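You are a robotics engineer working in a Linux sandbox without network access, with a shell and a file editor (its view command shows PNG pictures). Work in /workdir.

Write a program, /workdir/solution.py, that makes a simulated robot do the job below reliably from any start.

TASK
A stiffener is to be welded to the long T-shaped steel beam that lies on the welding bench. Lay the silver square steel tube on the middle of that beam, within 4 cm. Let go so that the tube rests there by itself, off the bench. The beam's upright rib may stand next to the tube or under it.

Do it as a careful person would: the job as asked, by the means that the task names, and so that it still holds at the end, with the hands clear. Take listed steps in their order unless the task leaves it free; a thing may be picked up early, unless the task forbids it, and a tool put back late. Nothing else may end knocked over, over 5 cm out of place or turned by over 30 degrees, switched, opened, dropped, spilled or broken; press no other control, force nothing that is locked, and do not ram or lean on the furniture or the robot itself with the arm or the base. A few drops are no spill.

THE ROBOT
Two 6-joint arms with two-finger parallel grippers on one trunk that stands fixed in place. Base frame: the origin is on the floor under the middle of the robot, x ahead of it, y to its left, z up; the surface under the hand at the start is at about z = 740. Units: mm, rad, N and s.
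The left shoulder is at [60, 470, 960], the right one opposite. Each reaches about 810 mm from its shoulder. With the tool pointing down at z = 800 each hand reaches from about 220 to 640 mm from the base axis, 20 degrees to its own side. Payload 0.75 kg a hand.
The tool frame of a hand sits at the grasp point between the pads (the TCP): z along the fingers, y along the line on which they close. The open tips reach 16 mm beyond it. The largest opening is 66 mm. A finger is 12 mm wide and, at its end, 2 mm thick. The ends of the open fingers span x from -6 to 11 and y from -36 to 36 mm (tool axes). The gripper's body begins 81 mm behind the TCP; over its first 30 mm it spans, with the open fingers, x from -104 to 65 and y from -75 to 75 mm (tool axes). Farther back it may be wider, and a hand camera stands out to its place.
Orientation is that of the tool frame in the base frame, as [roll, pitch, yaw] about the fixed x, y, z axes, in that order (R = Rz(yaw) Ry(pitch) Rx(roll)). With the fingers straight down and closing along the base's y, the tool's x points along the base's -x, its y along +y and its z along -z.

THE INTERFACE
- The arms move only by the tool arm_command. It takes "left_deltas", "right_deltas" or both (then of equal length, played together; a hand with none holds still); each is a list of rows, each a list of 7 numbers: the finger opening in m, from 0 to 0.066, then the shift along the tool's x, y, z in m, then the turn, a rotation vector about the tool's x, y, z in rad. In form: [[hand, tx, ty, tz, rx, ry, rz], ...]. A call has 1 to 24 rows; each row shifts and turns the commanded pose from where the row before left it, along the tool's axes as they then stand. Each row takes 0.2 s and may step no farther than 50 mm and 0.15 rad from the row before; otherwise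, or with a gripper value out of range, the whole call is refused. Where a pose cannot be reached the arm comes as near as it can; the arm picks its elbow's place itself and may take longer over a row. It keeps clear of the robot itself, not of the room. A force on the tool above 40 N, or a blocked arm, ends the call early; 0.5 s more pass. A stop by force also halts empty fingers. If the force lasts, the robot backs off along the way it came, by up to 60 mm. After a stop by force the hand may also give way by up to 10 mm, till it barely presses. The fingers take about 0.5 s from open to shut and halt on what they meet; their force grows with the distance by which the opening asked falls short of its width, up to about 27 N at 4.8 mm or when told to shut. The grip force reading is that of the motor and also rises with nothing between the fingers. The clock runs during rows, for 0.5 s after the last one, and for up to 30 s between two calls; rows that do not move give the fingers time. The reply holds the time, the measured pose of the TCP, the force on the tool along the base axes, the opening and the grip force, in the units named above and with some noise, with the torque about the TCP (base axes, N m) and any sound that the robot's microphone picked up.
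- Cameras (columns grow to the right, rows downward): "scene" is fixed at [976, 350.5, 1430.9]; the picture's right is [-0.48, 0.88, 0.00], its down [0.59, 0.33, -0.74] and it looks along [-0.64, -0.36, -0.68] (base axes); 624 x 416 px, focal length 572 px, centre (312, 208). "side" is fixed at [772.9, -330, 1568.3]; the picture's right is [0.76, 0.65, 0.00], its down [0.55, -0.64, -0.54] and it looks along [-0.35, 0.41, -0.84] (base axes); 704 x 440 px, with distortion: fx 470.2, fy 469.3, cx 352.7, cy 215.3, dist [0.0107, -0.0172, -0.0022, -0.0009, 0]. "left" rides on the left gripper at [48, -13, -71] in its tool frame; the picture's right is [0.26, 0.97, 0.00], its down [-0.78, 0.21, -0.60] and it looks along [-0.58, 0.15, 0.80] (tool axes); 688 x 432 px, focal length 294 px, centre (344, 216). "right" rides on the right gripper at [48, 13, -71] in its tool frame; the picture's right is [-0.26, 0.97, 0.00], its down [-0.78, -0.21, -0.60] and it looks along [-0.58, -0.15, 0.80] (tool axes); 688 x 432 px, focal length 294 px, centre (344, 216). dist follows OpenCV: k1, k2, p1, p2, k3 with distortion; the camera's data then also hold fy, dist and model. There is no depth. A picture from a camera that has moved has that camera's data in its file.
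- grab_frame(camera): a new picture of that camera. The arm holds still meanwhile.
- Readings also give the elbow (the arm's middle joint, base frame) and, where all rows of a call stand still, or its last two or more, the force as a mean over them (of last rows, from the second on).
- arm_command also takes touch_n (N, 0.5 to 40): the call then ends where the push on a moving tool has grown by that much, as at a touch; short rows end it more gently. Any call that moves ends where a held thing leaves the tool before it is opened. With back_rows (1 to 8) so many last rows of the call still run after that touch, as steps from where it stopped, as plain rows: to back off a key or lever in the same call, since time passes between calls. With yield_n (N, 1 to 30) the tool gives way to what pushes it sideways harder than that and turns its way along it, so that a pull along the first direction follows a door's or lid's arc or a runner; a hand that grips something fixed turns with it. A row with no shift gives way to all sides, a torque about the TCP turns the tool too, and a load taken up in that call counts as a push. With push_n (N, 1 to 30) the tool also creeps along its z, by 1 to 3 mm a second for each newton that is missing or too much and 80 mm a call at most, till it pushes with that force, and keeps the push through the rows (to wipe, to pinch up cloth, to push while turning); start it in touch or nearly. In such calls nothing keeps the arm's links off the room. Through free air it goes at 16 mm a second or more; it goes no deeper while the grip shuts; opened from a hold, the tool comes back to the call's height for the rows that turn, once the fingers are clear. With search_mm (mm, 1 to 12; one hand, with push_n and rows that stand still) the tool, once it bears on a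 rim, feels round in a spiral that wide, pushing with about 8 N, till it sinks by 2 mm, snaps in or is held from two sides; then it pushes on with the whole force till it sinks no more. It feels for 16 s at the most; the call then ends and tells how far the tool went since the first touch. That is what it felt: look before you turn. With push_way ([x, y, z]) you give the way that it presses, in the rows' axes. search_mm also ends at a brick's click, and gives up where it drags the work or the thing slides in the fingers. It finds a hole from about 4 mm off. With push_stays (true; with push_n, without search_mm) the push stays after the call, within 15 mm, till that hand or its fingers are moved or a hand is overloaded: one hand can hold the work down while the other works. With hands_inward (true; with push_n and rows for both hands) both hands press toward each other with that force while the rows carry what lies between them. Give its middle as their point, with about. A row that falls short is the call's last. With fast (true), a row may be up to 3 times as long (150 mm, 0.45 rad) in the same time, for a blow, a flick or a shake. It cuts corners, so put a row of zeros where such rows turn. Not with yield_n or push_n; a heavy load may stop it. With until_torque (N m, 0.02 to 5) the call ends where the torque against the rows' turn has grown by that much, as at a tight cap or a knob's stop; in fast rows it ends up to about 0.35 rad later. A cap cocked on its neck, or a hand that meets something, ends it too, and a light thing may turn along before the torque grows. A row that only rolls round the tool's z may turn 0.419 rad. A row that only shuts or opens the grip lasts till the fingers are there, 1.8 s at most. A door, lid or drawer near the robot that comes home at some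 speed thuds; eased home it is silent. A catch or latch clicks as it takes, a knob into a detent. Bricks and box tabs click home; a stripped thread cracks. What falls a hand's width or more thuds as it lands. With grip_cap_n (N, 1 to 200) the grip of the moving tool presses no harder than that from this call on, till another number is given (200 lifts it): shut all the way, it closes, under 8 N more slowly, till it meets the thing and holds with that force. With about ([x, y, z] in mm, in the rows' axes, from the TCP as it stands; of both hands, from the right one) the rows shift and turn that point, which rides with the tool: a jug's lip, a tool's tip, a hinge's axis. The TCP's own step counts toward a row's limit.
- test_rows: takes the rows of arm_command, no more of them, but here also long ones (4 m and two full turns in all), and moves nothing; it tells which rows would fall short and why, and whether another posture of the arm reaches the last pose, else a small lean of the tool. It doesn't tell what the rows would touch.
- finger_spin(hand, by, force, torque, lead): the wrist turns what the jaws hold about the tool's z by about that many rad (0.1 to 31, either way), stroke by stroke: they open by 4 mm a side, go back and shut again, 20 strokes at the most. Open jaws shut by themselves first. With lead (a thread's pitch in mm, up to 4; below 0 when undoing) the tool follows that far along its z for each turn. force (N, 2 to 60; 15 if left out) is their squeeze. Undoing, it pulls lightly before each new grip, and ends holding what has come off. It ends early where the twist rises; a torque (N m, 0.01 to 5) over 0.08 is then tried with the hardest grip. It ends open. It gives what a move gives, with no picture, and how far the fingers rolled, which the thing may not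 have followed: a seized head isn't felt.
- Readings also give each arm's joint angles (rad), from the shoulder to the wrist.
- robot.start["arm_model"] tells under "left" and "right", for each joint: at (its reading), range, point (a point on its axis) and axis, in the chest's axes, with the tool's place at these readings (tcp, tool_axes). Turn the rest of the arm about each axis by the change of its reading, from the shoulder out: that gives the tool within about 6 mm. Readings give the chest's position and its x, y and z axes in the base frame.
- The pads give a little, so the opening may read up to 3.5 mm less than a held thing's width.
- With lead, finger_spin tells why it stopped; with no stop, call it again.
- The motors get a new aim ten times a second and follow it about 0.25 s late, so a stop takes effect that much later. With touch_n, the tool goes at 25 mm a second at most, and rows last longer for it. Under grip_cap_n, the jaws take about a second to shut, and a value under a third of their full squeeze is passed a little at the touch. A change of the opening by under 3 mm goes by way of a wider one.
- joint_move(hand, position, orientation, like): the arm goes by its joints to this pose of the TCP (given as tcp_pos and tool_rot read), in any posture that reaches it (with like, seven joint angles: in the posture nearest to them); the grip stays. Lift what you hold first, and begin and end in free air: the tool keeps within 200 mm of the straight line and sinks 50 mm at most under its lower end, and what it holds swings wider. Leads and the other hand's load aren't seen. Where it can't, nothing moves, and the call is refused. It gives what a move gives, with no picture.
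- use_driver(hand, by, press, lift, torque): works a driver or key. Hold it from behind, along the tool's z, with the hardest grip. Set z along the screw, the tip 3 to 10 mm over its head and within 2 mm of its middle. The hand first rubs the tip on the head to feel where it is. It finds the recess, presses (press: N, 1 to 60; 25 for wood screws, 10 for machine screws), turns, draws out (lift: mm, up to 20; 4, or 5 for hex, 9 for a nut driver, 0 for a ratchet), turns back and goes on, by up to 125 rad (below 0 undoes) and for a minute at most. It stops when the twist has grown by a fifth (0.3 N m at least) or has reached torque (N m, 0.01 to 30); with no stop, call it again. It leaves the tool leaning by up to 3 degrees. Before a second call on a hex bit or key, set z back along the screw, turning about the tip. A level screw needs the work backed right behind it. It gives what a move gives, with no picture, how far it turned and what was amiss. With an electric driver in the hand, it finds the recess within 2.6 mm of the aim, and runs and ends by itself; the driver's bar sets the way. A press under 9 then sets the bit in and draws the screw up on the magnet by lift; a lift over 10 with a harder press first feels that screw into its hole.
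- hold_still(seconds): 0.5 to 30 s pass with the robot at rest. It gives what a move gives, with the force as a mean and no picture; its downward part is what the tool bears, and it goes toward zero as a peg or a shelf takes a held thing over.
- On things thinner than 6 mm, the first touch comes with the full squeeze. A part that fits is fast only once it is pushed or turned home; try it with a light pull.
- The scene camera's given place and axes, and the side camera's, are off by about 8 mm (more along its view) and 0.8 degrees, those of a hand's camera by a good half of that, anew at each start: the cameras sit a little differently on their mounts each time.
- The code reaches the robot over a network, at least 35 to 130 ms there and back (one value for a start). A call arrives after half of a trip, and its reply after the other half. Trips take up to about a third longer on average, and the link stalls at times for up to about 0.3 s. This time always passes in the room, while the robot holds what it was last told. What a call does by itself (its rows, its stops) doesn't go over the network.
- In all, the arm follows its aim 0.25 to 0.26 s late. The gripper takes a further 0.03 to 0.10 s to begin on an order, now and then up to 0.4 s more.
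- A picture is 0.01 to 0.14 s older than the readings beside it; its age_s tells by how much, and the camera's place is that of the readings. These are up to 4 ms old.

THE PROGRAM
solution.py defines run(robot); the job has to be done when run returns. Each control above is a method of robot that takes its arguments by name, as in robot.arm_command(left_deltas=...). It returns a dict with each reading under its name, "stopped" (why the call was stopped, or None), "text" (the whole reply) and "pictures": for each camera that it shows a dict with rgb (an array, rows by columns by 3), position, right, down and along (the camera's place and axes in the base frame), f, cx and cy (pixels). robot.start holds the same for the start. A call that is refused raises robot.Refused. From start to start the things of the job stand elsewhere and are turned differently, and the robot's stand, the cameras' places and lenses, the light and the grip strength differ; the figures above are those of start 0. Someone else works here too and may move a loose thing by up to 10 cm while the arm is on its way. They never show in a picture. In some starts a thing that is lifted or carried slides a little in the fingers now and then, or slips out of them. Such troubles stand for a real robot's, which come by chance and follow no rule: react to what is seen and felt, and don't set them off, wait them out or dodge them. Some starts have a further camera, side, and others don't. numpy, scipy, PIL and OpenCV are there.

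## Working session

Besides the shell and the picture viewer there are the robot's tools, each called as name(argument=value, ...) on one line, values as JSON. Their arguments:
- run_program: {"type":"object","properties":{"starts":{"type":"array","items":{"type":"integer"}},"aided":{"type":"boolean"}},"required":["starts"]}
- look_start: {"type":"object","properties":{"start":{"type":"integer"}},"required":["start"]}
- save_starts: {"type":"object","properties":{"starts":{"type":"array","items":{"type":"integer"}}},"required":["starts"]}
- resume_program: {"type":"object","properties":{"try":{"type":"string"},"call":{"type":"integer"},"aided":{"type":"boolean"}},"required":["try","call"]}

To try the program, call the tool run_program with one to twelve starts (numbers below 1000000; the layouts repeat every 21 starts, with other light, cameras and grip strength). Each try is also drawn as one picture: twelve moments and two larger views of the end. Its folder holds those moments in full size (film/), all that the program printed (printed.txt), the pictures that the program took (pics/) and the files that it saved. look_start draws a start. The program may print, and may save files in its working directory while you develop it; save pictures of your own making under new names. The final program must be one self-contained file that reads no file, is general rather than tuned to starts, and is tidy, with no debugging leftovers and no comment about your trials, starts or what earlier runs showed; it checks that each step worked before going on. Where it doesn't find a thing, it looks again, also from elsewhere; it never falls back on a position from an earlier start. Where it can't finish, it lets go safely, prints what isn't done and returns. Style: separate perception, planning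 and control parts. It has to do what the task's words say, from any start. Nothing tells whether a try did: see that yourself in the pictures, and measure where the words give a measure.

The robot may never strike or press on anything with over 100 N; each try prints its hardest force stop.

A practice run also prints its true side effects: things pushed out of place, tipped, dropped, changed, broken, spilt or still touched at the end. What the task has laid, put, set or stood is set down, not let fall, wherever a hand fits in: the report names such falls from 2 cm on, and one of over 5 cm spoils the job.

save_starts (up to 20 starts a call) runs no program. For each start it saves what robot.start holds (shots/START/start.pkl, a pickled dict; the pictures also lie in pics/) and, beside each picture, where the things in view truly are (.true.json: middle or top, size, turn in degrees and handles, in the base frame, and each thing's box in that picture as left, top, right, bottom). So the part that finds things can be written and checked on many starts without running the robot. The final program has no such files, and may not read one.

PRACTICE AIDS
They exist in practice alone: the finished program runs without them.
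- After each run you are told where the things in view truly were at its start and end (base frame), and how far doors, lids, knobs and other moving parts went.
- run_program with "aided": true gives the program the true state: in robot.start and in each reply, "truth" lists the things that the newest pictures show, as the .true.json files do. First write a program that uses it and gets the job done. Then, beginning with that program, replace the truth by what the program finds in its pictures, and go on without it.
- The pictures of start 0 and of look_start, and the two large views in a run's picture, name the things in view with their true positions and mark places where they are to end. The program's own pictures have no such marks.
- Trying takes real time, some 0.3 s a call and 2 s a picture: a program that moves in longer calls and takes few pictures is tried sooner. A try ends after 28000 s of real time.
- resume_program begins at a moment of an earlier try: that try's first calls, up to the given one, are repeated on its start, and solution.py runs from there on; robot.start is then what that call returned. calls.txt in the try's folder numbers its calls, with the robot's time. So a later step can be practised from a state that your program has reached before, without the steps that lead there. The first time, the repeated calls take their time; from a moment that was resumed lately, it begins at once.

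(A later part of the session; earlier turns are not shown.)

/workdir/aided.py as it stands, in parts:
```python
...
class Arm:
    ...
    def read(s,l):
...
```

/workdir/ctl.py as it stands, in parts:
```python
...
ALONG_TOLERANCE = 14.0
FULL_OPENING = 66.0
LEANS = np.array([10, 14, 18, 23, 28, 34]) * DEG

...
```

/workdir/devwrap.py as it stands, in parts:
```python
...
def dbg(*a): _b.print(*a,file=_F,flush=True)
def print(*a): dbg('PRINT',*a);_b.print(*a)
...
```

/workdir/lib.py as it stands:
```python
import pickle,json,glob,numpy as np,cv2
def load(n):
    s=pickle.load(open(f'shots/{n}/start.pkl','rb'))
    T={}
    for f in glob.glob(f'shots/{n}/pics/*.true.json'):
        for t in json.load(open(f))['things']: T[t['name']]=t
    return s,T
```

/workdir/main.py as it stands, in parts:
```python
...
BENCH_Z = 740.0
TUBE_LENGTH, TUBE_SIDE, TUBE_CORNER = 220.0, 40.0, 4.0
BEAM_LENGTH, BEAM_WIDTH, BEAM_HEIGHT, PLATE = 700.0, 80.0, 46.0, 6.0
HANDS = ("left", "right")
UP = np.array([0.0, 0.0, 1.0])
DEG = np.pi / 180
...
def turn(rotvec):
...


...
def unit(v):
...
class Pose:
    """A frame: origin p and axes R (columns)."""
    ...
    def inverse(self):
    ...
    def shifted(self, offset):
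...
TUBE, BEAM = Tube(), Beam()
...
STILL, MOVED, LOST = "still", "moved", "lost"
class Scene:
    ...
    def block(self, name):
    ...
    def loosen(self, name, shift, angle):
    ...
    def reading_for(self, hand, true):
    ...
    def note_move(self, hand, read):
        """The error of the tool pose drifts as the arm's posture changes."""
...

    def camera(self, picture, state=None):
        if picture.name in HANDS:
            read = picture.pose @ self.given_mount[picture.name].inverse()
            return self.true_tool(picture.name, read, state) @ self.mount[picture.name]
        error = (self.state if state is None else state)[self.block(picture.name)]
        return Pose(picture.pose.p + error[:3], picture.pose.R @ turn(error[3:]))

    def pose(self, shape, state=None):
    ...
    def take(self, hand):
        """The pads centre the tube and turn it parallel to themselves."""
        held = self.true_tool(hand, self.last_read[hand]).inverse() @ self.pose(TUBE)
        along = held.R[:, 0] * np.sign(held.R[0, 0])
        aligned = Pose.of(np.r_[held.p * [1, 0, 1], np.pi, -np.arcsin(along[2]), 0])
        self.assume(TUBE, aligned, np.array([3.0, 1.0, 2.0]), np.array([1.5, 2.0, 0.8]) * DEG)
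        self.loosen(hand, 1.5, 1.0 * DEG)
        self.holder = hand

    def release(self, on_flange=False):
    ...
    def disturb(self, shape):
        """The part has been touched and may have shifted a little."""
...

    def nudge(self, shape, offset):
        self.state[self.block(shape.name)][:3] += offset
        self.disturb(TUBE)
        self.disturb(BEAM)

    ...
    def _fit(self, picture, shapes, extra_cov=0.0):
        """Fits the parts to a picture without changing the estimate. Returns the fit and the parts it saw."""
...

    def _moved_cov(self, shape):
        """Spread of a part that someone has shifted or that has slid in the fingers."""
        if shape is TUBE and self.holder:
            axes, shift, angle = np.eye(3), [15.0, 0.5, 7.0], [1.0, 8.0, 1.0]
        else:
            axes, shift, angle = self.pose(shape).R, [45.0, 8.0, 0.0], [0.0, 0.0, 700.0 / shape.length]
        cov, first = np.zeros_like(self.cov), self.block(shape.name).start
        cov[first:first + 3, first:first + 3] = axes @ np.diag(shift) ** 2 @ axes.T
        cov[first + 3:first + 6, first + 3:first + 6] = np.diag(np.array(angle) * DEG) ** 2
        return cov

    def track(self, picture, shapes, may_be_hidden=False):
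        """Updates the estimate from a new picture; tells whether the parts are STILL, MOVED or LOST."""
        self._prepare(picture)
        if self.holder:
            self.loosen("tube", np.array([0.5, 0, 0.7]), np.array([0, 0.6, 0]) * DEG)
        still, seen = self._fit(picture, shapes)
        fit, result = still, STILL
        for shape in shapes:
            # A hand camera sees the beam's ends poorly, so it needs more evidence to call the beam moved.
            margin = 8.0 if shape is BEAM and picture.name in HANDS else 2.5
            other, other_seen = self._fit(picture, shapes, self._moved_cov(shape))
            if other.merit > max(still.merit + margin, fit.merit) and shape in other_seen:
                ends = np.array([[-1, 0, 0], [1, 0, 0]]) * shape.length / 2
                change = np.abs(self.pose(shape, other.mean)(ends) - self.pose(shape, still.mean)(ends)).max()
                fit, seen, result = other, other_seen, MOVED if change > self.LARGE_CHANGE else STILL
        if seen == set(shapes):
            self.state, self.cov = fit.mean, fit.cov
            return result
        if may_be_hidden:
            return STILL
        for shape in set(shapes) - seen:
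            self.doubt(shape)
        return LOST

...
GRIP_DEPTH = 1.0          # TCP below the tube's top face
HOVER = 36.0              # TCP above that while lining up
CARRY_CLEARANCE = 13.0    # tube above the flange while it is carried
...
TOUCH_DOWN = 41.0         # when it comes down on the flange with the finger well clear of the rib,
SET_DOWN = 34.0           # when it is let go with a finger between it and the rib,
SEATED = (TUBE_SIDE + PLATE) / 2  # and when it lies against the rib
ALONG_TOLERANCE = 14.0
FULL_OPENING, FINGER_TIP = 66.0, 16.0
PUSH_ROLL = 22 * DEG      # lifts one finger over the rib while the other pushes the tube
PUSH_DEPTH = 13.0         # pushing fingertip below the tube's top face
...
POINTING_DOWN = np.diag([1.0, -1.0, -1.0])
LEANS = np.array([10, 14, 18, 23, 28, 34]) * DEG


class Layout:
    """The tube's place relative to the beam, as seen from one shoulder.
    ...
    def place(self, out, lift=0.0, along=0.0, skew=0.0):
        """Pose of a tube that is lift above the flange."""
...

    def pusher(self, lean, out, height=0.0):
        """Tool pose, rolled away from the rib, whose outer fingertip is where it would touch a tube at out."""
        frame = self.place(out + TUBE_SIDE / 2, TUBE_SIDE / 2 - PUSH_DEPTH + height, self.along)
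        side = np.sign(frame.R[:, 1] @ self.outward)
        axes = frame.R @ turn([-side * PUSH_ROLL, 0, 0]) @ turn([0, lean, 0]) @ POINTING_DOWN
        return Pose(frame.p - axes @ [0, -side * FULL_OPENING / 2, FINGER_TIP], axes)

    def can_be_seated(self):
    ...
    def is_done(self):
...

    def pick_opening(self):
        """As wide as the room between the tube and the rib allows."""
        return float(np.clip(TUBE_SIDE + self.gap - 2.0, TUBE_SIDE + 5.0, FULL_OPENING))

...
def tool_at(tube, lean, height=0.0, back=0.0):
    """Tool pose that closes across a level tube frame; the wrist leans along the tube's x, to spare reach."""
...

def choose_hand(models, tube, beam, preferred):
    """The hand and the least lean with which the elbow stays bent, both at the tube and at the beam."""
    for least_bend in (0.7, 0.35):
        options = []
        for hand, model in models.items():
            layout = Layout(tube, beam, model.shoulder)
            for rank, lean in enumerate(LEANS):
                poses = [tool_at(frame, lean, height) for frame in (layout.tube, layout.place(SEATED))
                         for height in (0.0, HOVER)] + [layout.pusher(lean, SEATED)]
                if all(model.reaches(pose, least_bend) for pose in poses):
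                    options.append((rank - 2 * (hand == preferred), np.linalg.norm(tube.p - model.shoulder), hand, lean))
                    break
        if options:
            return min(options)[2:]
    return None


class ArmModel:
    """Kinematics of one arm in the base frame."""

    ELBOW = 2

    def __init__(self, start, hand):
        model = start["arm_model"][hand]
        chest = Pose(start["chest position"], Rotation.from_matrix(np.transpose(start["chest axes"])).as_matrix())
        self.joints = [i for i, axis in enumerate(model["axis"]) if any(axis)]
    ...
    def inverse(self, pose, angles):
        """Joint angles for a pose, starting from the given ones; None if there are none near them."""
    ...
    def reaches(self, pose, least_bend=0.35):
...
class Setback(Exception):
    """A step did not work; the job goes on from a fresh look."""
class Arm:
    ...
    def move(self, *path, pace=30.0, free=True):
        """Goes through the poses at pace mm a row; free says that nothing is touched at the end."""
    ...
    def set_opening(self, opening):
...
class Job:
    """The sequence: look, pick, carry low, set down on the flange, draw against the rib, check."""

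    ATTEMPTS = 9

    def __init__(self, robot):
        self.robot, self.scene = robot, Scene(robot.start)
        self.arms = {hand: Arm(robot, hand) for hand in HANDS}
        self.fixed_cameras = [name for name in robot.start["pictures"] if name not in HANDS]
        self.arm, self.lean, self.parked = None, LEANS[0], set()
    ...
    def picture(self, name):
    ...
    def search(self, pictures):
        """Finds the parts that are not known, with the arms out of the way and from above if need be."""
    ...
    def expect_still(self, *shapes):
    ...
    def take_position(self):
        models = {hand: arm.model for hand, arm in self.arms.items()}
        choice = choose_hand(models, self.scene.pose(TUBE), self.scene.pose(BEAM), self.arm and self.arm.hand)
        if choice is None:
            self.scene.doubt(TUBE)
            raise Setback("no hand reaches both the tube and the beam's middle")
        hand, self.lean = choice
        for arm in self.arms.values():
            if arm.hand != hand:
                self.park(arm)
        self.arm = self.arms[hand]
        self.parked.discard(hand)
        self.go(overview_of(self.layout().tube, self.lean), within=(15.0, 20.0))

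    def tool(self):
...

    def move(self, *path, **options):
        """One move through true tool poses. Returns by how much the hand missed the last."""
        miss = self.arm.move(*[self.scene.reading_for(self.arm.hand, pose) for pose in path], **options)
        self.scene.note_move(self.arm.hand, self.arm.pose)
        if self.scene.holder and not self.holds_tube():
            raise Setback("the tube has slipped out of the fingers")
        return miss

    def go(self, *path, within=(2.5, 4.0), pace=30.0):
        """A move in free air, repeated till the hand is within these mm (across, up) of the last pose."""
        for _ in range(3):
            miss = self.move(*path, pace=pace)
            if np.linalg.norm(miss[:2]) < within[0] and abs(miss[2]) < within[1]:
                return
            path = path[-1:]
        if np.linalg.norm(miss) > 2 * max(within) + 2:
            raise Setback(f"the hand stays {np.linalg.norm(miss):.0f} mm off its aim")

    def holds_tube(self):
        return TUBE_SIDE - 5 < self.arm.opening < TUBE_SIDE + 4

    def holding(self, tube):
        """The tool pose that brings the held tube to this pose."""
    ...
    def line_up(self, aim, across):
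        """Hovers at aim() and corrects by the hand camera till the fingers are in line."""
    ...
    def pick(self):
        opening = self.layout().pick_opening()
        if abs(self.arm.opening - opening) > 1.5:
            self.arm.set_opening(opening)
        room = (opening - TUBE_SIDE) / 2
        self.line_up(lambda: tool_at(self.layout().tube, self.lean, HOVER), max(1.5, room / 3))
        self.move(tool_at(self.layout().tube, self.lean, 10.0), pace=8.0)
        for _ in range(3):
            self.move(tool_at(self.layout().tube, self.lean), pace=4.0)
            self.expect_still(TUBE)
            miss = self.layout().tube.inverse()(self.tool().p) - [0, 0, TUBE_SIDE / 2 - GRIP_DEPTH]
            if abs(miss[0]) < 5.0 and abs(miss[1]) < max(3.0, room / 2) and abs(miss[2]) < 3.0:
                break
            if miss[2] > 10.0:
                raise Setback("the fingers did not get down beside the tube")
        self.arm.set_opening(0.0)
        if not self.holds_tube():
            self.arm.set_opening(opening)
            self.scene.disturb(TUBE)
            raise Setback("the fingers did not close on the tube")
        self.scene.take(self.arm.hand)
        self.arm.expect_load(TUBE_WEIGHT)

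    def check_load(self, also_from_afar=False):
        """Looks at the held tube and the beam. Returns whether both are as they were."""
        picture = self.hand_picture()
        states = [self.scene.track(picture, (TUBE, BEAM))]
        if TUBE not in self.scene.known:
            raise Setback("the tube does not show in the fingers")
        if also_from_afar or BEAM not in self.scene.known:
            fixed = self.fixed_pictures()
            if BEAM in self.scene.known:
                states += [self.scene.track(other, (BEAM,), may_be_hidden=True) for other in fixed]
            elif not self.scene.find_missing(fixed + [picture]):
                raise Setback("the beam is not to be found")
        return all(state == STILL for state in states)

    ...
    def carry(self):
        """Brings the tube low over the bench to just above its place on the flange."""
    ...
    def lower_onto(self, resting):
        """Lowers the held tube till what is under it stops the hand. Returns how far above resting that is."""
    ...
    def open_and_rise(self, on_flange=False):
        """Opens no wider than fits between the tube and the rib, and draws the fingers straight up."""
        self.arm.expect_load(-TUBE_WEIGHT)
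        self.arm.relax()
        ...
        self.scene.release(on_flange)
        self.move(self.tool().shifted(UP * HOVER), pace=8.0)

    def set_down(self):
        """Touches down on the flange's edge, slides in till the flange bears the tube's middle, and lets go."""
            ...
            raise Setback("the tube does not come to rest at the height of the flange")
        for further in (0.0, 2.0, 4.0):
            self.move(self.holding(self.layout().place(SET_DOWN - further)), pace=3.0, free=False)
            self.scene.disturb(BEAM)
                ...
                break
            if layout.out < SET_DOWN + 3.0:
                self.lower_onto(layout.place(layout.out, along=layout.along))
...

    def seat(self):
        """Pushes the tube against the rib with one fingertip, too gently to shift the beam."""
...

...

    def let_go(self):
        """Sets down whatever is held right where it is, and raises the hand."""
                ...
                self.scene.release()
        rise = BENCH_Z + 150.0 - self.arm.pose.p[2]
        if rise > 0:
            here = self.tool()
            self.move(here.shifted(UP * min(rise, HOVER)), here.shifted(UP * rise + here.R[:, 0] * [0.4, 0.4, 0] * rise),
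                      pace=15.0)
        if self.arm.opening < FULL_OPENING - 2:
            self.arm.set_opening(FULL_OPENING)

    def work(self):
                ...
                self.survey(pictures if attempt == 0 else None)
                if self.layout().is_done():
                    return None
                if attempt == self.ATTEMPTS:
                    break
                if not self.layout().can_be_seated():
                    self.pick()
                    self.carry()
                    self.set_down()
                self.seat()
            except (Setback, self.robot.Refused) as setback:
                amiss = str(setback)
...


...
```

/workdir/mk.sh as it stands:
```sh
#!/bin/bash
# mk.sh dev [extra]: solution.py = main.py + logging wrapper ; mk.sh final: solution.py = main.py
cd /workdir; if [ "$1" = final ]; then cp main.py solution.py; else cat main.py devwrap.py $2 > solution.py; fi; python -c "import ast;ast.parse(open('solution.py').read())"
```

View /workdir/pics/slab.png

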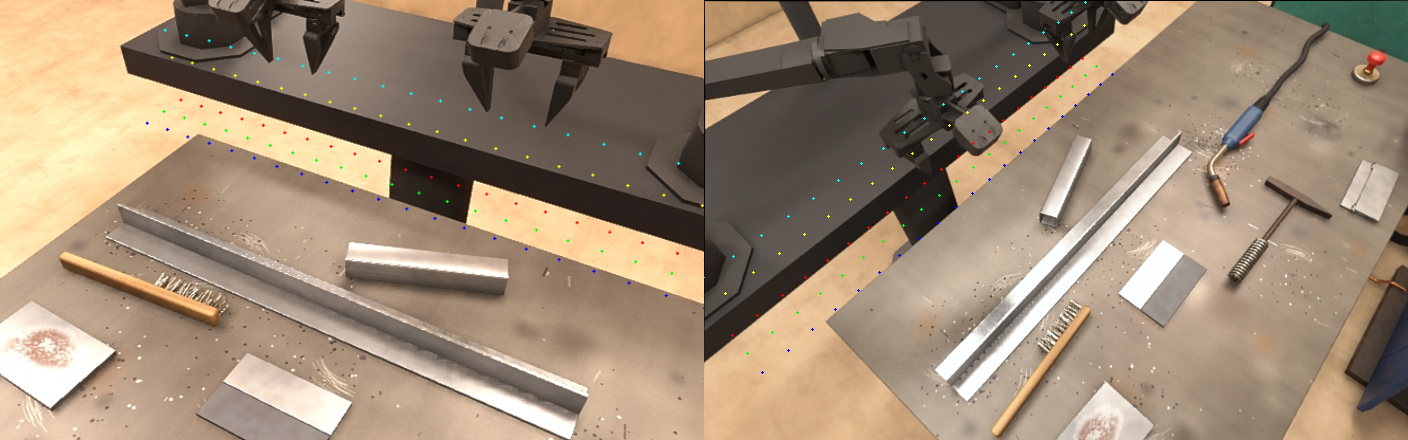

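```bash
cd /workdir && cp main.py main_v3.py && python - <<'E'
s=open('main.py').read()
def rep(a,b,n=1):
    global s
    assert s.count(a)==n,(s.count(a),a)
    s=s.replace(a,b)

a=s.index("            # A hand camera sees the beam's ends poorly");b=s.index("        if seen == set(shapes):")
s=s[:a]+'''            other, other_seen = self._fit(picture, shapes, self._moved_cov(shape))
            ends = np.array([[-1, 0, 0], [1, 0, 0]]) * shape.length / 2
            change = self.pose(shape, other.mean)(ends) - self.pose(shape, still.mean)(ends)
            large = np.abs(change).max() > self.LARGE_CHANGE
            # Small shifts are easily imagined, and so are shifts of a beam whose ends a hand camera barely sees.
            margin = 2.5 if large and (shape is TUBE or picture.name not in HANDS) else 7.0
            if other.merit > max(still.merit + margin, fit.merit) and shape in other_seen:
                fit, seen, result = other, other_seen, MOVED if large else STILL
'''+s[b:]

rep("SET_DOWN = 34.0           # when","SET_DOWN = 33.0           # when")
rep("ALONG_TOLERANCE = 14.0","ALONG_TOLERANCE = 15.0")
rep("FULL_OPENING, FINGER_TIP = 66.0, 16.0","FULL_OPENING = 66.0\nFINGER_TIP, FINGER_EDGE = 16.0, -2.0  # in the tool frame: z of the tip, x of the edge away from the camera")
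a=s.index("    def pusher(self");b=s.index("    def pick_opening(self):")
s=s[:a]+'''    def pusher(self, lean, out, along, height=0.0):
        """Tool pose, rolled away from the rib, with the outer fingertip at this place, a little below the tube's top."""
        frame = self.place(out, TUBE_SIDE / 2 - PUSH_DEPTH + height, along)
        side = np.sign(frame.R[:, 1] @ self.outward)
        axes = frame.R @ turn([-side * PUSH_ROLL, 0, 0]) @ turn([0, lean, 0]) @ POINTING_DOWN
        return Pose(frame.p - axes @ [FINGER_EDGE, -side * FULL_OPENING / 2, FINGER_TIP], axes)

    def next_step(self):
        if self.out > TOUCH_DOWN + 7.0 or abs(self.along) > (BEAM_LENGTH - TUBE_LENGTH) / 2:
            return PICK
        if self.gap > 3.0 or abs(self.skew) > 3 * DEG:
            return SEAT
        return SHIFT if abs(self.along) > ALONG_TOLERANCE else DONE

    def stroke(self):
        """First and last place (out, along) of the fingertip, for a push against the rib or from the tube's end."""
        if self.next_step() == SHIFT:
            return (SEATED + 3.0, self.along + TUBE_LENGTH / 2 + 14.0), (SEATED + 3.0, TUBE_LENGTH / 2)
        along = self.along + 2 * FINGER_EDGE
        return (self.out + TUBE_SIDE / 2 + 12.0, along), (SEATED + TUBE_SIDE / 2 - 4.0, along)

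    def poses_needed(self, lean):
        """The tool poses of the next step; none if this shoulder is on the wrong side for it."""
        if self.next_step() == PICK:
            return [tool_at(frame, lean, height) for frame in (self.tube, self.place(SET_DOWN)) for height in (0.0, HOVER)]
        if self.next_step() == SHIFT and self.along < 0:
            return []
        return [self.pusher(lean, *place, height) for place in self.stroke() for height in (0.0, HOVER)]

'''+s[b:]
rep('''LEANS = np.array([10, 14, 18, 23, 28, 34]) * DEG
''','''LEANS = np.array([10, 14, 18, 23, 28]) * DEG
PICK, SEAT, SHIFT, DONE = "pick", "seat", "shift", "done"
''')
a=s.index("def choose_hand(");b=s.index("class ArmModel:")
s=s[:a]+'''def choose_hand(models, tube, beam, preferred):
    """The hand for the next step, and the least lean with which its elbow stays well bent."""
    for least_bend in (0.95, 0.65, 0.35):
        options = []
        for hand, model in models.items():
            layout = Layout(tube, beam, model.shoulder)
            for rank, lean in enumerate(LEANS):
                poses = layout.poses_needed(lean)
                if poses and all(model.reaches(pose, least_bend) for pose in poses):
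                    options.append((rank - 2 * (hand == preferred), np.linalg.norm(tube.p - model.shoulder), hand, lean))
                    break
        if options:
            return min(options)[2:]
    return None


'''+s[b:]
rep('raise Setback("no hand reaches both the tube and the beam\'s middle")','raise Setback("the tube or the beam\'s middle is out of reach")')

rep('''        for further in (0.0, 2.0, 4.0):''','''        for further in (0.0, 3.0, 6.0):''')
rep("if layout.out < SET_DOWN + 3.0:","if layout.out < BEAM_WIDTH / 2 - 1.0:")
a=s.index("    def seat(self):");b=s.index("    def let_go(self):")
s=s[:a]+'''    def push(self):
        """Pushes the tube on the flange to its place with one fingertip, too gently to shift the beam."""
        def ready(height=0.0):
            return self.layout().pusher(self.lean, *self.layout().stroke()[0], height)

        step = self.layout().next_step()
        if self.arm.opening < FULL_OPENING - 2:
            self.arm.set_opening(FULL_OPENING)
        self.line_up(lambda: ready(HOVER), 5.0)
        layout = self.layout()
        if layout.next_step() != step or not layout.poses_needed(self.lean):
            raise Setback("from close by, the tube is not where it seemed to be")
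        self.move(ready(8.0), pace=8.0)
        self.go(ready(), within=(5.0, 3.5), pace=4.0)
        end = layout.pusher(self.lean, *layout.stroke()[1])
        self.move(end, pace=3.0, free=False)
        clear = end.shifted(15.0 * unit(ready().p - end.p))
        self.scene.nudge(-layout.outward * layout.gap - layout.axis * layout.along * (step == SHIFT))
        self.move(clear, clear.shifted(UP * HOVER), pace=8.0)

'''+s[b:]
rep('''    def nudge(self, shape, offset):
        self.state[self.block(shape.name)][:3] += offset
''','''    def nudge(self, offset):
        """The tube has been pushed by about this much."""
        self.state[self.block("tube")][:3] += offset
''')
rep('''                if self.layout().is_done():
                    return None
                if attempt == self.ATTEMPTS:
                    break
                if not self.layout().can_be_seated():
                    self.pick()
                    self.carry()
                    self.set_down()
                self.seat()
''','''                if self.layout().next_step() == DONE:
                    return None
                if attempt == self.ATTEMPTS:
                    break
                if self.layout().next_step() == PICK:
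                    self.pick()
                    self.carry()
                    self.set_down()
                self.push()
''')
rep("set down on the flange, draw against the rib, check","set down on the flange, push against the rib, check")
open('main.py','w').write(s)
E
cat > x_shift.py <<'E'

# test: the first set-down goes 45 mm off lengthwise (sign by start time parity of the tube y)
_pl=Layout.place;_cur=[0.0]
def _p(self,out,lift=0.0,along=0.0,skew=0.0): return _pl(self,out,lift,along,skew)
_li=Layout.__init__
def _i(self,tube,beam,shoulder): _li(self,tube,beam.shifted(np.array([0,_cur[0],0])),shoulder)
Layout.__init__=_i
_pk_=Job.pick
def _pick(self):
    _cur[0]=OFFS[int(self.robot.start['left_tcp_pos'][0]*10)%len(OFFS)];dbg('OFFSET',_cur[0]);print('offset',_cur[0]);_pk_(self)
Job.pick=_pick
_sd=Job.set_down
def _set(self):
    try:_sd(self)
    finally:_cur[0]=0.0
Job.set_down=_set
OFFS=[45,-45,-25,80]
E
./mk.sh dev x_shift.py
```

```text
(no output)
```

run_program(starts=[21,23,24,25,29], aided=true)

```text
start 21: the program ran to its end; ended at 95 s after 54 calls; force stops 1, the hardest at 40 N; side effects: none; picture: runs/011_start21/film.png
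truly, at the start (base frame, mm): box tube middle [390.0, 150.0, 760.0], turned -70.0 degrees; tee beam middle [510.0, 50.0, 763.0], turned -90.0 degrees; wire brush middle [600.0, -179.0, 754.0], turned 94.0 degrees; gas nozzle middle [658.0, 331.0, 756.0], turned 50.0 degrees; welding torch middle [624.0, 495.0, 756.0], turned 50.0 degrees; torch trigger middle [626.0, 500.0, 756.0], turned to -0.0 degrees (shut 0.0, open 11.0); bright steel plate middle [650.0, 90.0, 743.0], turned -90.0 degrees
truly, at the end (base frame, mm): box tube middle [492.0, 46.0, 766.0], turned -91.0 degrees; tee beam middle [515.0, 49.0, 763.0], turned -91.0 degrees; bright steel plate middle [650.0, 90.0, 743.0], turned -90.0 degrees; gas nozzle middle [658.0, 331.0, 756.0], turned 50.0 degrees; dark steel plate middle [701.0, 90.0, 743.0], turned -90.0 degrees; chipping hammer middle [782.0, 305.0, 753.0], turned 88.0 degrees; torch trigger middle [626.0, 500.0, 756.0], turned to -0.0 degrees (shut 0.0, open 11.0); welding torch middle [624.0, 495.0, 756.0], turned 50.0 degrees; wire brush middle [600.0, -179.0, 754.0], turned 94.0 degrees
truly, parts that move: torch trigger turns from 0 (shut) to 11 (open) degrees: -0 at the start, -0 to -0 on the way, -0 at the end; right bench drawer slides from 0 (shut) to 360 (open) mm: 0 at the start, 0 to 0 on the way, 0 at the end
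offset 80
Setback: the tube's middle does not get over the flange
Done: the tube rests on the flange, 24 mm beside the rib's middle and 3 mm along from the beam's middle.

start 23: the program ran to its end; ended at 91 s after 50 calls; force stops 2, the hardest at 40 N; side effects: none; picture: runs/011_start23/film.png
truly, at the start (base frame, mm): box tube middle [340.0, 100.0, 760.0], turned -70.0 degrees; tee beam middle [460.0, 0.0, 763.0], turned -90.0 degrees; gas nozzle middle [608.0, 281.0, 756.0], turned 50.0 degrees; torch trigger middle [576.0, 450.0, 756.0], turned to -0.0 degrees (shut 0.0, open 11.0); welding torch middle [574.0, 444.0, 756.0], turned 50.0 degrees; wire brush middle [550.0, -229.0, 754.0], turned 94.0 degrees; bright steel plate middle [600.0, 40.0, 743.0], turned -90.0 degrees; chipping hammer middle [732.0, 255.0, 753.0], turned 88.0 degrees
truly, at the end (base frame, mm): box tube middle [440.0, -3.0, 766.0], turned -90.0 degrees; tee beam middle [463.0, -2.0, 763.0], turned -90.0 degrees; wire brush middle [550.0, -229.0, 754.0], turned 94.0 degrees; bright steel plate middle [600.0, 40.0, 743.0], turned -90.0 degrees; dark steel plate middle [651.0, 40.0, 743.0], turned -90.0 degrees; thick steel plate middle [700.0, -260.0, 745.0], turned -93.0 degrees; welding torch middle [574.0, 444.0, 756.0], turned 50.0 degrees
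truly, parts that move: torch trigger turns from 0 (shut) to 11 (open) degrees: -0 at the start, -0 to -0 on the way, -0 at the end; right bench drawer slides from 0 (shut) to 360 (open) mm: 0 at the start, 0 to 0 on the way, 0 at the end
offset -45
Done: the tube rests on the flange, 23 mm beside the rib's middle and 4 mm along from the beam's middle.

start 24: the program ran to its end; ended at 102 s after 62 calls; force stops 0; side effects: none; picture: runs/011_start24/film.png
truly, at the start (base frame, mm): box tube middle [390.0, 150.0, 760.0], turned -70.0 degrees; tee beam middle [510.0, 50.0, 763.0], turned -90.0 degrees; right bench drawer middle [402.0, 32.0, 638.0], slid to 0.0 (shut 0.0, open 360.0); gas nozzle middle [658.0, 331.0, 756.0], turned 50.0 degrees; wire brush middle [600.0, -179.0, 754.0], turned 94.0 degrees; welding torch middle [624.0, 495.0, 756.0], turned 50.0 degrees; torch trigger middle [626.0, 500.0, 756.0], turned to -0.0 degrees (shut 0.0, open 11.0); bright steel plate middle [650.0, 90.0, 743.0], turned -90.0 degrees
truly, at the end (base frame, mm): box tube middle [507.0, 46.0, 766.0], turned -93.0 degrees; tee beam middle [530.0, 46.0, 763.0], turned -93.0 degrees; bright steel plate middle [650.0, 90.0, 743.0], turned -90.0 degrees; gas nozzle middle [658.0, 331.0, 756.0], turned 50.0 degrees; dark steel plate middle [701.0, 90.0, 743.0], turned -90.0 degrees; chipping hammer middle [782.0, 305.0, 753.0], turned 88.0 degrees; torch trigger middle [626.0, 500.0, 756.0], turned to -0.0 degrees (shut 0.0, open 11.0); welding torch middle [624.0, 495.0, 756.0], turned 50.0 degrees; wire brush middle [600.0, -179.0, 754.0], turned 94.0 degrees
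truly, parts that move: right bench drawer slides from 0 (shut) to 360 (open) mm: 0 at the start, 0 to 0 on the way, 0 at the end; torch trigger turns from 0 (shut) to 11 (open) degrees: -0 at the start, -0 to -0 on the way, -0 at the end
offset 80
Setback: the tube's middle does not get over the flange
Done: the tube rests on the flange, 22 mm beside the rib's middle and 2 mm along from the beam's middle.

start 25: the program ran to its end; ended at 89 s after 49 calls; force stops 0; side effects: none; picture: runs/011_start25/film.png
truly, at the start (base frame, mm): box tube middle [290.0, 100.0, 760.0], turned -70.0 degrees; tee beam middle [410.0, 0.0, 763.0], turned -90.0 degrees; gas nozzle middle [558.0, 281.0, 756.0], turned 50.0 degrees; wire brush middle [500.0, -229.0, 754.0], turned 94.0 degrees; bright steel plate middle [550.0, 40.0, 743.0], turned -90.0 degrees; dark steel plate middle [601.0, 40.0, 743.0], turned -90.0 degrees; torch trigger middle [526.0, 450.0, 756.0], turned to -0.0 degrees (shut 0.0, open 11.0); welding torch middle [524.0, 444.0, 756.0], turned 50.0 degrees; chipping hammer middle [682.0, 255.0, 753.0], turned 88.0 degrees; thick steel plate middle [650.0, -260.0, 745.0], turned -93.0 degrees
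truly, at the end (base frame, mm): box tube middle [389.0, 2.0, 766.0], turned -90.0 degrees; tee beam middle [412.0, 0.0, 763.0], turned -90.0 degrees; wire brush middle [500.0, -229.0, 754.0], turned 94.0 degrees; bright steel plate middle [550.0, 40.0, 743.0], turned -90.0 degrees; dark steel plate middle [601.0, 40.0, 743.0], turned -90.0 degrees; thick steel plate middle [650.0, -260.0, 745.0], turned -93.0 degrees; welding torch middle [524.0, 444.0, 756.0], turned 50.0 degrees; torch trigger middle [526.0, 450.0, 756.0], turned to -0.0 degrees (shut 0.0, open 11.0); gas nozzle middle [558.0, 281.0, 756.0], turned 50.0 degrees
truly, parts that move: torch trigger turns from 0 (shut) to 11 (open) degrees: -0 at the start, -0 to -0 on the way, -0 at the end
offset -25
Done: the tube rests on the flange, 23 mm beside the rib's middle and 1 mm along from the beam's middle.

start 29: the program ran to its end; ended at 94 s after 51 calls; force stops 0; side effects: none; picture: runs/011_start29/film.png
truly, at the start (base frame, mm): box tube middle [290.0, 50.0, 760.0], turned -70.0 degrees; tee beam middle [410.0, -50.0, 763.0], turned -90.0 degrees; gas nozzle middle [558.0, 231.0, 756.0], turned 50.0 degrees; torch trigger middle [526.0, 400.0, 756.0], turned to -0.0 degrees (shut 0.0, open 11.0); wire brush middle [500.0, -279.0, 754.0], turned 94.0 degrees; welding torch middle [524.0, 395.0, 756.0], turned 50.0 degrees; bright steel plate middle [550.0, -10.0, 743.0], turned -90.0 degrees; chipping hammer middle [682.0, 205.0, 753.0], turned 88.0 degrees; dark steel plate middle [601.0, -10.0, 743.0], turned -90.0 degrees
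truly, at the end (base frame, mm): box tube middle [389.0, -53.0, 766.0], turned -90.0 degrees; tee beam middle [412.0, -49.0, 763.0], turned -90.0 degrees; bright steel plate middle [550.0, -10.0, 743.0], turned -90.0 degrees; gas nozzle middle [558.0, 231.0, 756.0], turned 50.0 degrees; dark steel plate middle [601.0, -10.0, 743.0], turned -90.0 degrees; chipping hammer middle [682.0, 205.0, 753.0], turned 88.0 degrees; torch trigger middle [526.0, 400.0, 756.0], turned to -0.0 degrees (shut 0.0, open 11.0); wire brush middle [500.0, -279.0, 754.0], turned 94.0 degrees; welding torch middle [524.0, 395.0, 756.0], turned 50.0 degrees
truly, parts that move: torch trigger turns from 0 (shut) to 11 (open) degrees: -0 at the start, -0 to -0 on the way, -0 at the end
offset 80
Done: the tube rests on the flange, 21 mm beside the rib's middle and 2 mm along from the beam's middle.
```

```bash
cd /workdir; for n in 21 24; do echo == $n; grep -n "hand (" runs/011_start$n/out.txt | head -1; sed -n '/opening 0/,/Setback/p' runs/011_start$n/out.txt | cut -c1-175; done;  grep -B2 -A1 STOP runs/011_start23/out.txt | cut -c1-175; grep "hand (" runs/011_start23/out.txt
```

```text
== 21
2:   hand ('left', 14)
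   30.5 opening 0 -> 39.6
   31.7 l carry                        [392.8 149.1 799. ] miss [ 0.6 -0.7 -0.4] F [ -0.  -1. -16.] w 39.6 T [392, 149, 779] -70 0 B [510, 50] -90
   track left still 48.8[t0.86/119 b0.79/154] 49.8[t0.86/120 b0.79/158] 49.0[t0.86/119 b0.78/173] along 19.1 out 119.7 skew 20.1 z 780.2 grip [ 1.5  0.3 17. ] 14.1
   34.7 l carry                        [429.2 129.7 797.4] miss [ 0.1 -1.1 -1.6] F [-15.  10.  -2.] w 39.6 T [428, 130, 776] -90 0 B [510, 50] -90
   track left still 51.8[t0.88/120 b0.86/142] 52.7[t0.89/121 b0.86/142] 51.8[t0.88/120 b0.86/143] along -1.2 out 84.6 skew 0.4 z 777.6 grip [ 1.1  0.3 16.9] 14.0
   track scene still 66.5[b0.72/453] 67.0[b0.72/453] along -1.2 out 84.6 skew 0.4 z 777.6 grip [ 1.1  0.3 16.9] 14.0
   track side still 50.2[b0.76/315] 50.3[b0.76/315] along -1.2 out 84.6 skew 0.4 z 777.6 grip [ 1.1  0.3 16.9] 14.0
   40.0 l move_over_flange<carry       [473.  129.8 797.2] miss [-2.6  1.3  1.4] F [-18.  11.  -3.] w 39.6 T [469, 132, 778] -90 0 B [510, 50] -90
   track left still 63.9[t0.76/116 b0.85/237] 64.4[t0.81/110 b0.85/238] 63.5[t0.76/116 b0.84/237] along 1.7 out 44.0 skew -0.3 z 779.9 grip [ 0.9  0.3 16.9] 14.0
   43.3 l lower_onto<set_down<_set     [473.9 129.1 777.5] miss [ 3.  -0.9  8.5] F [-19.  13.  10.] w 39.6 T [475, 129, 766] -90 0 B [510, 50] -90
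   44.4 l set_down<_set                [481.9 129.2 784.5] miss [-4.6 -1.4  2.7] F [-24.  14.   1.] w 39.6 T [475, 129, 767] -89 2 B [510, 50] -90
   track left moved 47.4[t0.75/103 b0.83/169] 49.7[t0.81/105 b0.83/168] 55.6[t0.75/103 b0.78/169] along 33.0 out 37.0 skew 0.4 z 767.6 grip [ 1.4  0.3 16.9] 14.4
PRINT Setback: the tube's middle does not get over the flange
== 24
2:   hand ('left', 14)
   34.1 opening 0 -> 39.8
   35.3 l carry                        [391.2 154.5 791.7] miss [1.4 0.  1. ] F [ 12.  -9. -15.] w 39.8 T [390, 150, 780] -70 1 B [510, 50] -90
   track left still 57.1[t0.87/124 b0.82/181] 57.0[t0.88/124 b0.82/184] 56.7[t0.87/125 b0.82/181] along 19.3 out 121.2 skew 20.2 z 781.3 grip [ 4.1  0.  10.8] 12.9
   38.0 l carry                        [430.3 135.9 790.6] miss [-1.6 -1.1 -0. ] F [-16.  11.  -2.] w 39.8 T [426, 131, 777] -89 1 B [510, 50] -90
   track left still 47.2[t0.80/120 b0.85/139] 46.7[t0.82/115 b0.85/139] 46.9[t0.80/119 b0.85/139] along -0.3 out 86.3 skew 1.1 z 778.3 grip [ 3.3  0.1 10.7] 12.7
   track scene still 74.4[b0.76/458] 74.6[b0.77/458] along -0.3 out 86.3 skew 1.1 z 778.3 grip [ 3.3  0.1 10.7] 12.7
   track side still 43.0[b0.66/337] 43.5[b0.67/337] along -0.3 out 86.3 skew 1.1 z 778.3 grip [ 3.3  0.1 10.7] 12.7
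   43.4 l move_over_flange<carry       [474.  135.4 791.4] miss [-0.6  0.1 -1.8] F [-18.  12.  -2.] w 39.8 T [471, 132, 775] -90 0 B [510, 50] -90
   track left still 48.0[t0.75/113 b0.80/167] 49.1[t0.82/109 b0.81/167] 46.6[t0.76/112 b0.80/166] along 0.4 out 42.3 skew 0.2 z 777.7 grip [ 3.1  0.1 10.7] 12.8
   46.3 l lower_onto<set_down<_set     [474.3 135.3 770.8] miss [ 2.5 -2.   9.4] F [-5.  1.  6.] w 39.8 T [473, 130, 766] -90 0 B [510, 50] -90
   47.5 l set_down<_set                [482.3 135.4 777.8] miss [-4.4 -3.3  3.2] F [-31.  19.   7.] w 39.7 T [474, 129, 767] -90 1 B [511, 50] -90
   track left still 44.9[t0.71/108 b0.84/156] 47.7[t0.79/109 b0.84/156] 45.9[t0.72/107 b0.85/158] along -3.2 out 39.8 skew 0.6 z 769.1 grip [ 3.3  0.1 10.8] 13.3
   50.2 l set_down<_set                [487.3 135.4 777.8] miss [-5.3 -4.9  3.9] F [-28.  16.   9.] w 39.7 T [478, 127, 767] -90 0 B [514, 49] -90
   track left still 44.4[t0.72/110 b0.84/158] 46.8[t0.78/109 b0.84/157] 46.0[t0.72/111 b0.86/157] along -4.5 out 39.2 skew 0.8 z 769.8 grip [ 3.2  0.1 10.8] 13.4
   53.1 l set_down<_set                [493.8 135.4 778.1] miss [ 0.4 -7.6  4.3] F [-32.  17.   7.] w 39.7 T [491, 124, 768] -90 1 B [523, 47] -92
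   track left moved 21.3[t0.71/110 b0.43/205] 26.1[t0.78/107 b0.43/231] 44.0[t0.71/110 b0.85/155] along -4.9 out 36.8 skew 1.6 z 770.3 grip [ 3.4  0.1 10.8] 13.6
PRINT Setback: the tube's middle does not get over the flange
   track left still 52.8[t0.70/115 b0.84/205] 55.2[t0.73/115 b0.85/202] 53.6[t0.69/113 b0.84/206] along 1.7 out 42.3 skew -0.2 z 777.9 grip [ 7.3  0.1 20. ] 15.0
   44.4 l lower_onto<set_down<_set     [422.6 -36.6 775.2] miss [ 1.8 -2.   7.8] F [-23.  28.   3.] w 40.1 T [423, -42, 766] -90 1 B [460, 0] -90
   STOP stopped in row 3 (left hand): the force on the tool passed its limit at 40 N (the readings are from after the stop); the commanded pose is now the measured one
   46.0 l set_down<_set                [430.6 -36.6 782.2] miss [-1.2 -2.8  1.1] F [ 16. -21.   3.] w 40.1 T [427, -42, 766] -90 0 B [460, 0] -90
--
   48.6 l lower_onto<set_down<_set     [429.8 -39.6 775. ] miss [-0.5 -0.7  7.7] F [ 10. -14.  12.] w 39.8 T [427, -43, 766] -89 0 B [460, 0] -90
   50.3 opening 44 -> 44.8
   STOP stopped in row 3 (left hand): the force on the tool passed its limit at 40 N (the readings are from after the stop); the commanded pose is now the measured one
   51.4 l open_and_rise<set_down<_set  [427.1 -42.4 817.5] miss [  3.1  -3.6 -15.8] F [ 2. -4.  4.] w 44.8 T [426, -46, 766] -89 0 B [463, -2] -90
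   hand ('left', 14)
   hand ('right', 10)
   hand ('right', 10)
```

```bash
cd /workdir && sed -n '7,16p' runs/011_start24/out.txt | cut -c1-175; for d in runs/009* runs/010* runs/011*; do python - $d <<'E'
import re,sys
L=open(sys.argv[1]+'/out.txt').read().split('\n')
i=[k for k,l in enumerate(L) if 'opening 0' in l][0]
mv=[l for l in L[:i] if ' pick' in l and 'miss' in l][-1]
g=[l for l in L[i:] if 'grip' in l][0]
c=[l for l in L[i:L.index(g)] if 'miss' in l][-1]
f=lambda l:[list(map(float,x.split())) for x in re.findall(r'\[([-\d. ]+)\]',l)[:2]]
a,m=f(mv);a2,m2=f(c);tz=int(re.search(r'T \[\d+, -?\d+, (\d+)',c)[1])
print(sys.argv[1][5:],mv.split()[1],'read z at grasp %.1f miss %.1f | lifted read-tube %.1f'%(a[2]+m[2],m[2],a2[2]+m2[2]-tz),g[g.index(' z '):],'true z',tz)
E
done
```

```text
   track left still 100.4[t0.78/106 b0.79/489] 99.1[t0.77/105 b0.78/489] 99.8[t0.77/105 b0.78/489] along 99.8 out 120.7 skew 19.8 z 760.0
OFFSET 80
PRINT offset 80
   23.1 l line_up<pick                 [390.4 148.9 817.1] miss [-2.2  1.8 -6.7] F [-9.  9.  3.] w 66.2 T [390, 150, 760] -70 0 B [510, 50] -90
   23.9 l line_up<pick                 [390.4 148.9 817.1] miss [ 2.3 -1.6  2.3] F [ 12. -11.  -4.] w 66.2 T [390, 150, 760] -70 0 B [510, 50] -90
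   track left still 86.2[t0.81/113 b0.84/356] 90.1[t0.84/112 b0.86/357] 88.6[t0.84/112 b0.86/357] along 19.7 out 121.2 skew 19.9 z 760.0
   26.9 l pick<_pick                   [393.9 149.1 787.9] miss [-2.2  1.9 -3.2] F [ 4. -1.  5.] w 66.2 T [390, 150, 760] -70 0 B [510, 50] -90
   27.9 l pick<_pick                   [393.9 149.1 777.9] miss [ 0.8 -0.2 -1.4] F [-10.   9.   5.] w 66.2 T [390, 150, 760] -70 0 B [510, 50] -90
   track left still 23.4[t0.82/138] 26.4[t0.82/151] along 19.7 out 121.3 skew 19.9 z 760.0
   30.0 l pick<_pick                   [395.4 150.9 780.8] miss [ 2.8 -1.7  7.5] F [ 4. -5. -9.] w 66.2 T [390, 150, 760] -70 0 B [510, 50] -90
009_start16 r read z at grasp 775.2 miss 0.2 | lifted read-tube 17.8  z 773.4 grip [ 2.7 -0.3 21.3] 10.4 true z 773
009_start19 r read z at grasp 780.5 miss 0.7 | lifted read-tube 19.2  z 776.5 grip [ 0.4 -0.2 19.1] 10.2 true z 777
009_start20 r read z at grasp 783.7 miss 0.4 | lifted read-tube 23.6  z 779.5 grip [-0.8 -0.3 17.3] 11.1 true z 779
010_start21 l read z at grasp 774.1 miss -1.2 | lifted read-tube 15.1  z 781.2 grip [-1.7  0.4 13.4] 11.6 true z 777
010_start22 l read z at grasp 777.5 miss 0.5 | lifted read-tube 16.7  z 779.9 grip [-2.7  0.1 18.7] 9.9 true z 780
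010_start23 l read z at grasp 775.9 miss -0.4 | lifted read-tube 15.4  z 779.3 grip [-1.5  0.  17.8] 9.9 true z 779
010_start24 l read z at grasp 778.5 miss -1.8 | lifted read-tube 18.5  z 781.5 grip [-1.3  0.1 16.7] 10.6 true z 781
010_start25 l read z at grasp 774.8 miss -0.1 | lifted read-tube 15.9  z 781.8 grip [-6.5  0.2 14.8] 10.5 true z 779
010_start26 l read z at grasp 777.4 miss 0.9 | lifted read-tube 17.2  z 781.9 grip [-1.   0.1 17.3] 11.1 true z 779
010_start27 l read z at grasp 780.7 miss 0.3 | lifted read-tube 21.5  z 779.3 grip [-1.6  0.2 18.8] 10.2 true z 778
010_start28 l read z at grasp 775.0 miss -2.6 | lifted read-tube 14.7  z 781.1 grip [ 4.4  0.2 15.6] 9.3 true z 780
010_start29 l read z at grasp 777.1 miss 0.3 | lifted read-tube 17.2  z 781.6 grip [ 0.2  1.1 18.1] 9.7 true z 781
010_start30 l read z at grasp 777.4 miss 0.6 | lifted read-tube 17.8  z 782.6 grip [-1.9 -0.  18.3] 10.8 true z 781
010_start31 l read z at grasp 778.7 miss 0.1 | lifted read-tube 18.0  z 780.0 grip [-0.2  0.2 18.4] 10.0 true z 779
010_start32 l read z at grasp 775.2 miss -1.8 | lifted read-tube 14.3  z 782.2 grip [ 0.4  0.1 15.7] 9.5 true z 781
011_start21 l read z at grasp 780.5 miss -0.1 | lifted read-tube 19.6  z 780.2 grip [ 1.5  0.3 17. ] 14.1 true z 779
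011_start23 l read z at grasp 775.0 miss -1.3 | lifted read-tube 14.4  z 781.0 grip [ 1.6  0.1 16.5] 14.0 true z 780
011_start24 l read z at grasp 772.8 miss -7.9 | lifted read-tube 12.7  z 781.3 grip [ 4.1  0.  10.8] 12.9 true z 780
011_start25 l read z at grasp 777.2 miss 0.6 | lifted read-tube 17.5  z 779.7 grip [-2.2  0.2 16.2] 11.0 true z 778
011_start29 r read z at grasp 778.7 miss 2.0 | lifted read-tube 18.3  z 775.3 grip [-4.4 -0.2 20.2] 10.7 true z 775
```

```bash
cd /workdir && python - <<'E'
s=open('main.py').read()
def rep(a,b,n=1):
    global s
    assert s.count(a)==n,(s.count(a),a)
    s=s.replace(a,b)

rep('''    def _moved_cov(self, shape):
        """Spread of a part that someone has shifted or that has slid in the fingers."""
        if shape is TUBE and self.holder:
            axes, shift, angle = np.eye(3), [15.0, 0.5, 7.0], [1.0, 8.0, 1.0]
        else:
            axes, shift, angle = self.pose(shape).R, [45.0, 8.0, 0.0], [0.0, 0.0, 700.0 / shape.length]
''','''    def _moved_cov(self, shape, picture):
        """Spread of a part that someone has shifted or that has slid in the fingers."""
        if shape is TUBE and self.holder:
            axes, shift, angle = np.eye(3), [15.0, 0.5, 7.0], [1.0, 8.0, 1.0]
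        else:
            sees_ends = shape is TUBE or picture.name not in HANDS
            axes, shift, angle = self.pose(shape).R, [45.0 * sees_ends, 8.0, 0.0], [0.0, 0.0, 700.0 / shape.length]
''')
rep("self._moved_cov(shape))","self._moved_cov(shape, picture))")
rep('''            # Small shifts are easily imagined, and so are shifts of a beam whose ends a hand camera barely sees.
            margin = 2.5 if large and (shape is TUBE or picture.name not in HANDS) else 7.0
''','''            margin = 3.0 if large else 7.0  # small shifts are easily imagined
''')
rep('''        if also_from_afar or BEAM not in self.scene.known:''','''        if also_from_afar or states != [STILL]:''')
rep('''    def move(self, *path, **options):
        """One move through true tool poses. Returns by how much the hand missed the last."""
        miss = self.arm.move(*[self.scene.reading_for(self.arm.hand, pose) for pose in path], **options)
        self.scene.note_move(self.arm.hand, self.arm.pose)
''','''    def move(self, *path, pace, free=True):
        """One move through true tool poses. Returns by how much the hand missed the last."""
        miss = self.arm.move(*[self.scene.reading_for(self.arm.hand, pose) for pose in path], pace=pace, free=free)
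        self.scene.note_move(self.arm.hand, self.arm.pose)
        if not free:
            self.scene.note_contact(self.arm.hand)
''')
rep('''    def camera(self, picture, state=None):
''','''    def note_contact(self, hand):
        """A touch takes up the play in the joints."""
        self.loosen(hand, 1.5, 1.0 * DEG)

    def camera(self, picture, state=None):
''')
rep('''        self.loosen(hand, 1.5, 1.0 * DEG)
        self.holder = hand
''','''        self.note_contact(hand)
        self.holder = hand
''')
rep('''        self.loosen(hand, 1.5, 1.0 * DEG)
        if on_flange:''','''        self.note_contact(hand)
        if on_flange:''')
a=s.index("        self.line_up(lambda: tool_at(self.layout().tube, self.lean, HOVER)");b=s.index("        self.arm.set_opening(0.0)\n        if not self.holds_tube()")
s=s[:a]+'''        for _ in range(3):
            self.line_up(lambda: tool_at(self.layout().tube, self.lean, HOVER), max(1.5, room / 3))
            self.come_down(tool_at(self.layout().tube, self.lean))
            self.expect_still(TUBE)
            miss = self.layout().tube.inverse()(self.tool().p) - [0, 0, TUBE_SIDE / 2 - GRIP_DEPTH]
            if (np.abs(miss) < [7.0, max(3.0, room / 2), 4.5]).all():
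                break
            self.rise(HOVER - miss[2])
        else:
            raise Setback("the fingers do not get down beside the tube")
'''+s[b:]
rep('''    def holds_tube(self):
''','''    def come_down(self, pose):
        """In two stages, so that no joint reverses on the last stretch and its lag is known."""
        self.move(pose.shifted(UP * 10.0), pace=8.0)
        return self.move(pose, pace=4.0)

    def rise(self, height):
        self.go(self.tool().shifted(UP * height), within=(8.0, 10.0), pace=8.0)

    def holds_tube(self):
''')
rep('''        self.move(self.tool().shifted(UP * HOVER), pace=8.0)
''','''        self.rise(HOVER)
''')
a=s.index("        for further in (0.0, 3.0, 6.0):");b=s.index("    def push(self):")
s=s[:a]+'''        for further in (0.0, 2.0):
            self.move(self.holding(self.layout().place(SET_DOWN - further)), pace=3.0, free=False)
            self.scene.disturb(BEAM)
            if not self.check_load():
                raise Setback("the beam has moved from under the tube")
            layout = self.layout()
            if layout.out < BEAM_WIDTH / 2:
                self.lower_onto(layout.place(layout.out, along=layout.along))
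                self.open_and_rise(on_flange=True)
                return
        raise Setback("the tube's middle does not get over the flange")

'''+s[b:]
rep('''        self.move(ready(8.0), pace=8.0)
        self.go(ready(), within=(5.0, 3.5), pace=4.0)
''','''        if np.abs(self.come_down(ready())).max() > 6.0:
            raise Setback("the fingertip does not get down beside the tube")
''')
rep('''        self.move(clear, clear.shifted(UP * HOVER), pace=8.0)
''','''        self.move(clear, pace=5.0)
        self.rise(HOVER)
''')
rep('''        rise = BENCH_Z + 150.0 - self.arm.pose.p[2]
        if rise > 0:
            here = self.tool()
            self.move(here.shifted(UP * min(rise, HOVER)), here.shifted(UP * rise + here.R[:, 0] * [0.4, 0.4, 0] * rise),
                      pace=15.0)
''','''        shortfall = BENCH_Z + BEAM_HEIGHT + HOVER + 10.0 - self.tool().p[2]
        if shortfall > 0:
            self.rise(shortfall)
''')
open('main.py','w').write(s)
E
cat > x_drop.py <<'E'

# test: the tube is let fall at some moment of the carry, unknown to the program
_key=int(0)
_go=Job.go;_cnt=[0,False]
def _g2(self,*p,**k):
    if self.scene.holder and not _cnt[1]:
        _cnt[0]+=1
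        mode=int(self.robot.start['left_tcp_pos'][0]*10)%4
        if _cnt[0]==(2 if mode==0 else 3):
            _cnt[1]=True
            if mode==0: _go(self,p[1],**k)
            else: _go(self,self.holding(self.layout().place([0,42,47,55][mode],CARRY_CLEARANCE)),**k)
            print('drop mode',mode);self.arm.set_opening(50.0);self.arm.set_opening(0.0)
    return _go(self,*p,**k)
Job.go=_g2
E
python - <<'E'
import lib
print([(n,int(lib.load(n)[0]['left_tcp_pos'][0]*10)%4) for n in range(33,40)],[(n,int(lib.load(n)[0]['left_tcp_pos'][0]*10)%4) for n in range(1,12)])
E
./mk.sh dev x_drop.py
```

```text
[(33, 0), (34, 2), (35, 1), (36, 1), (37, 2), (38, 0), (39, 1)] [(1, 3), (2, 3), (3, 0), (4, 1), (5, 2), (6, 2), (7, 2), (8, 3), (9, 0), (10, 1), (11, 3)]
```

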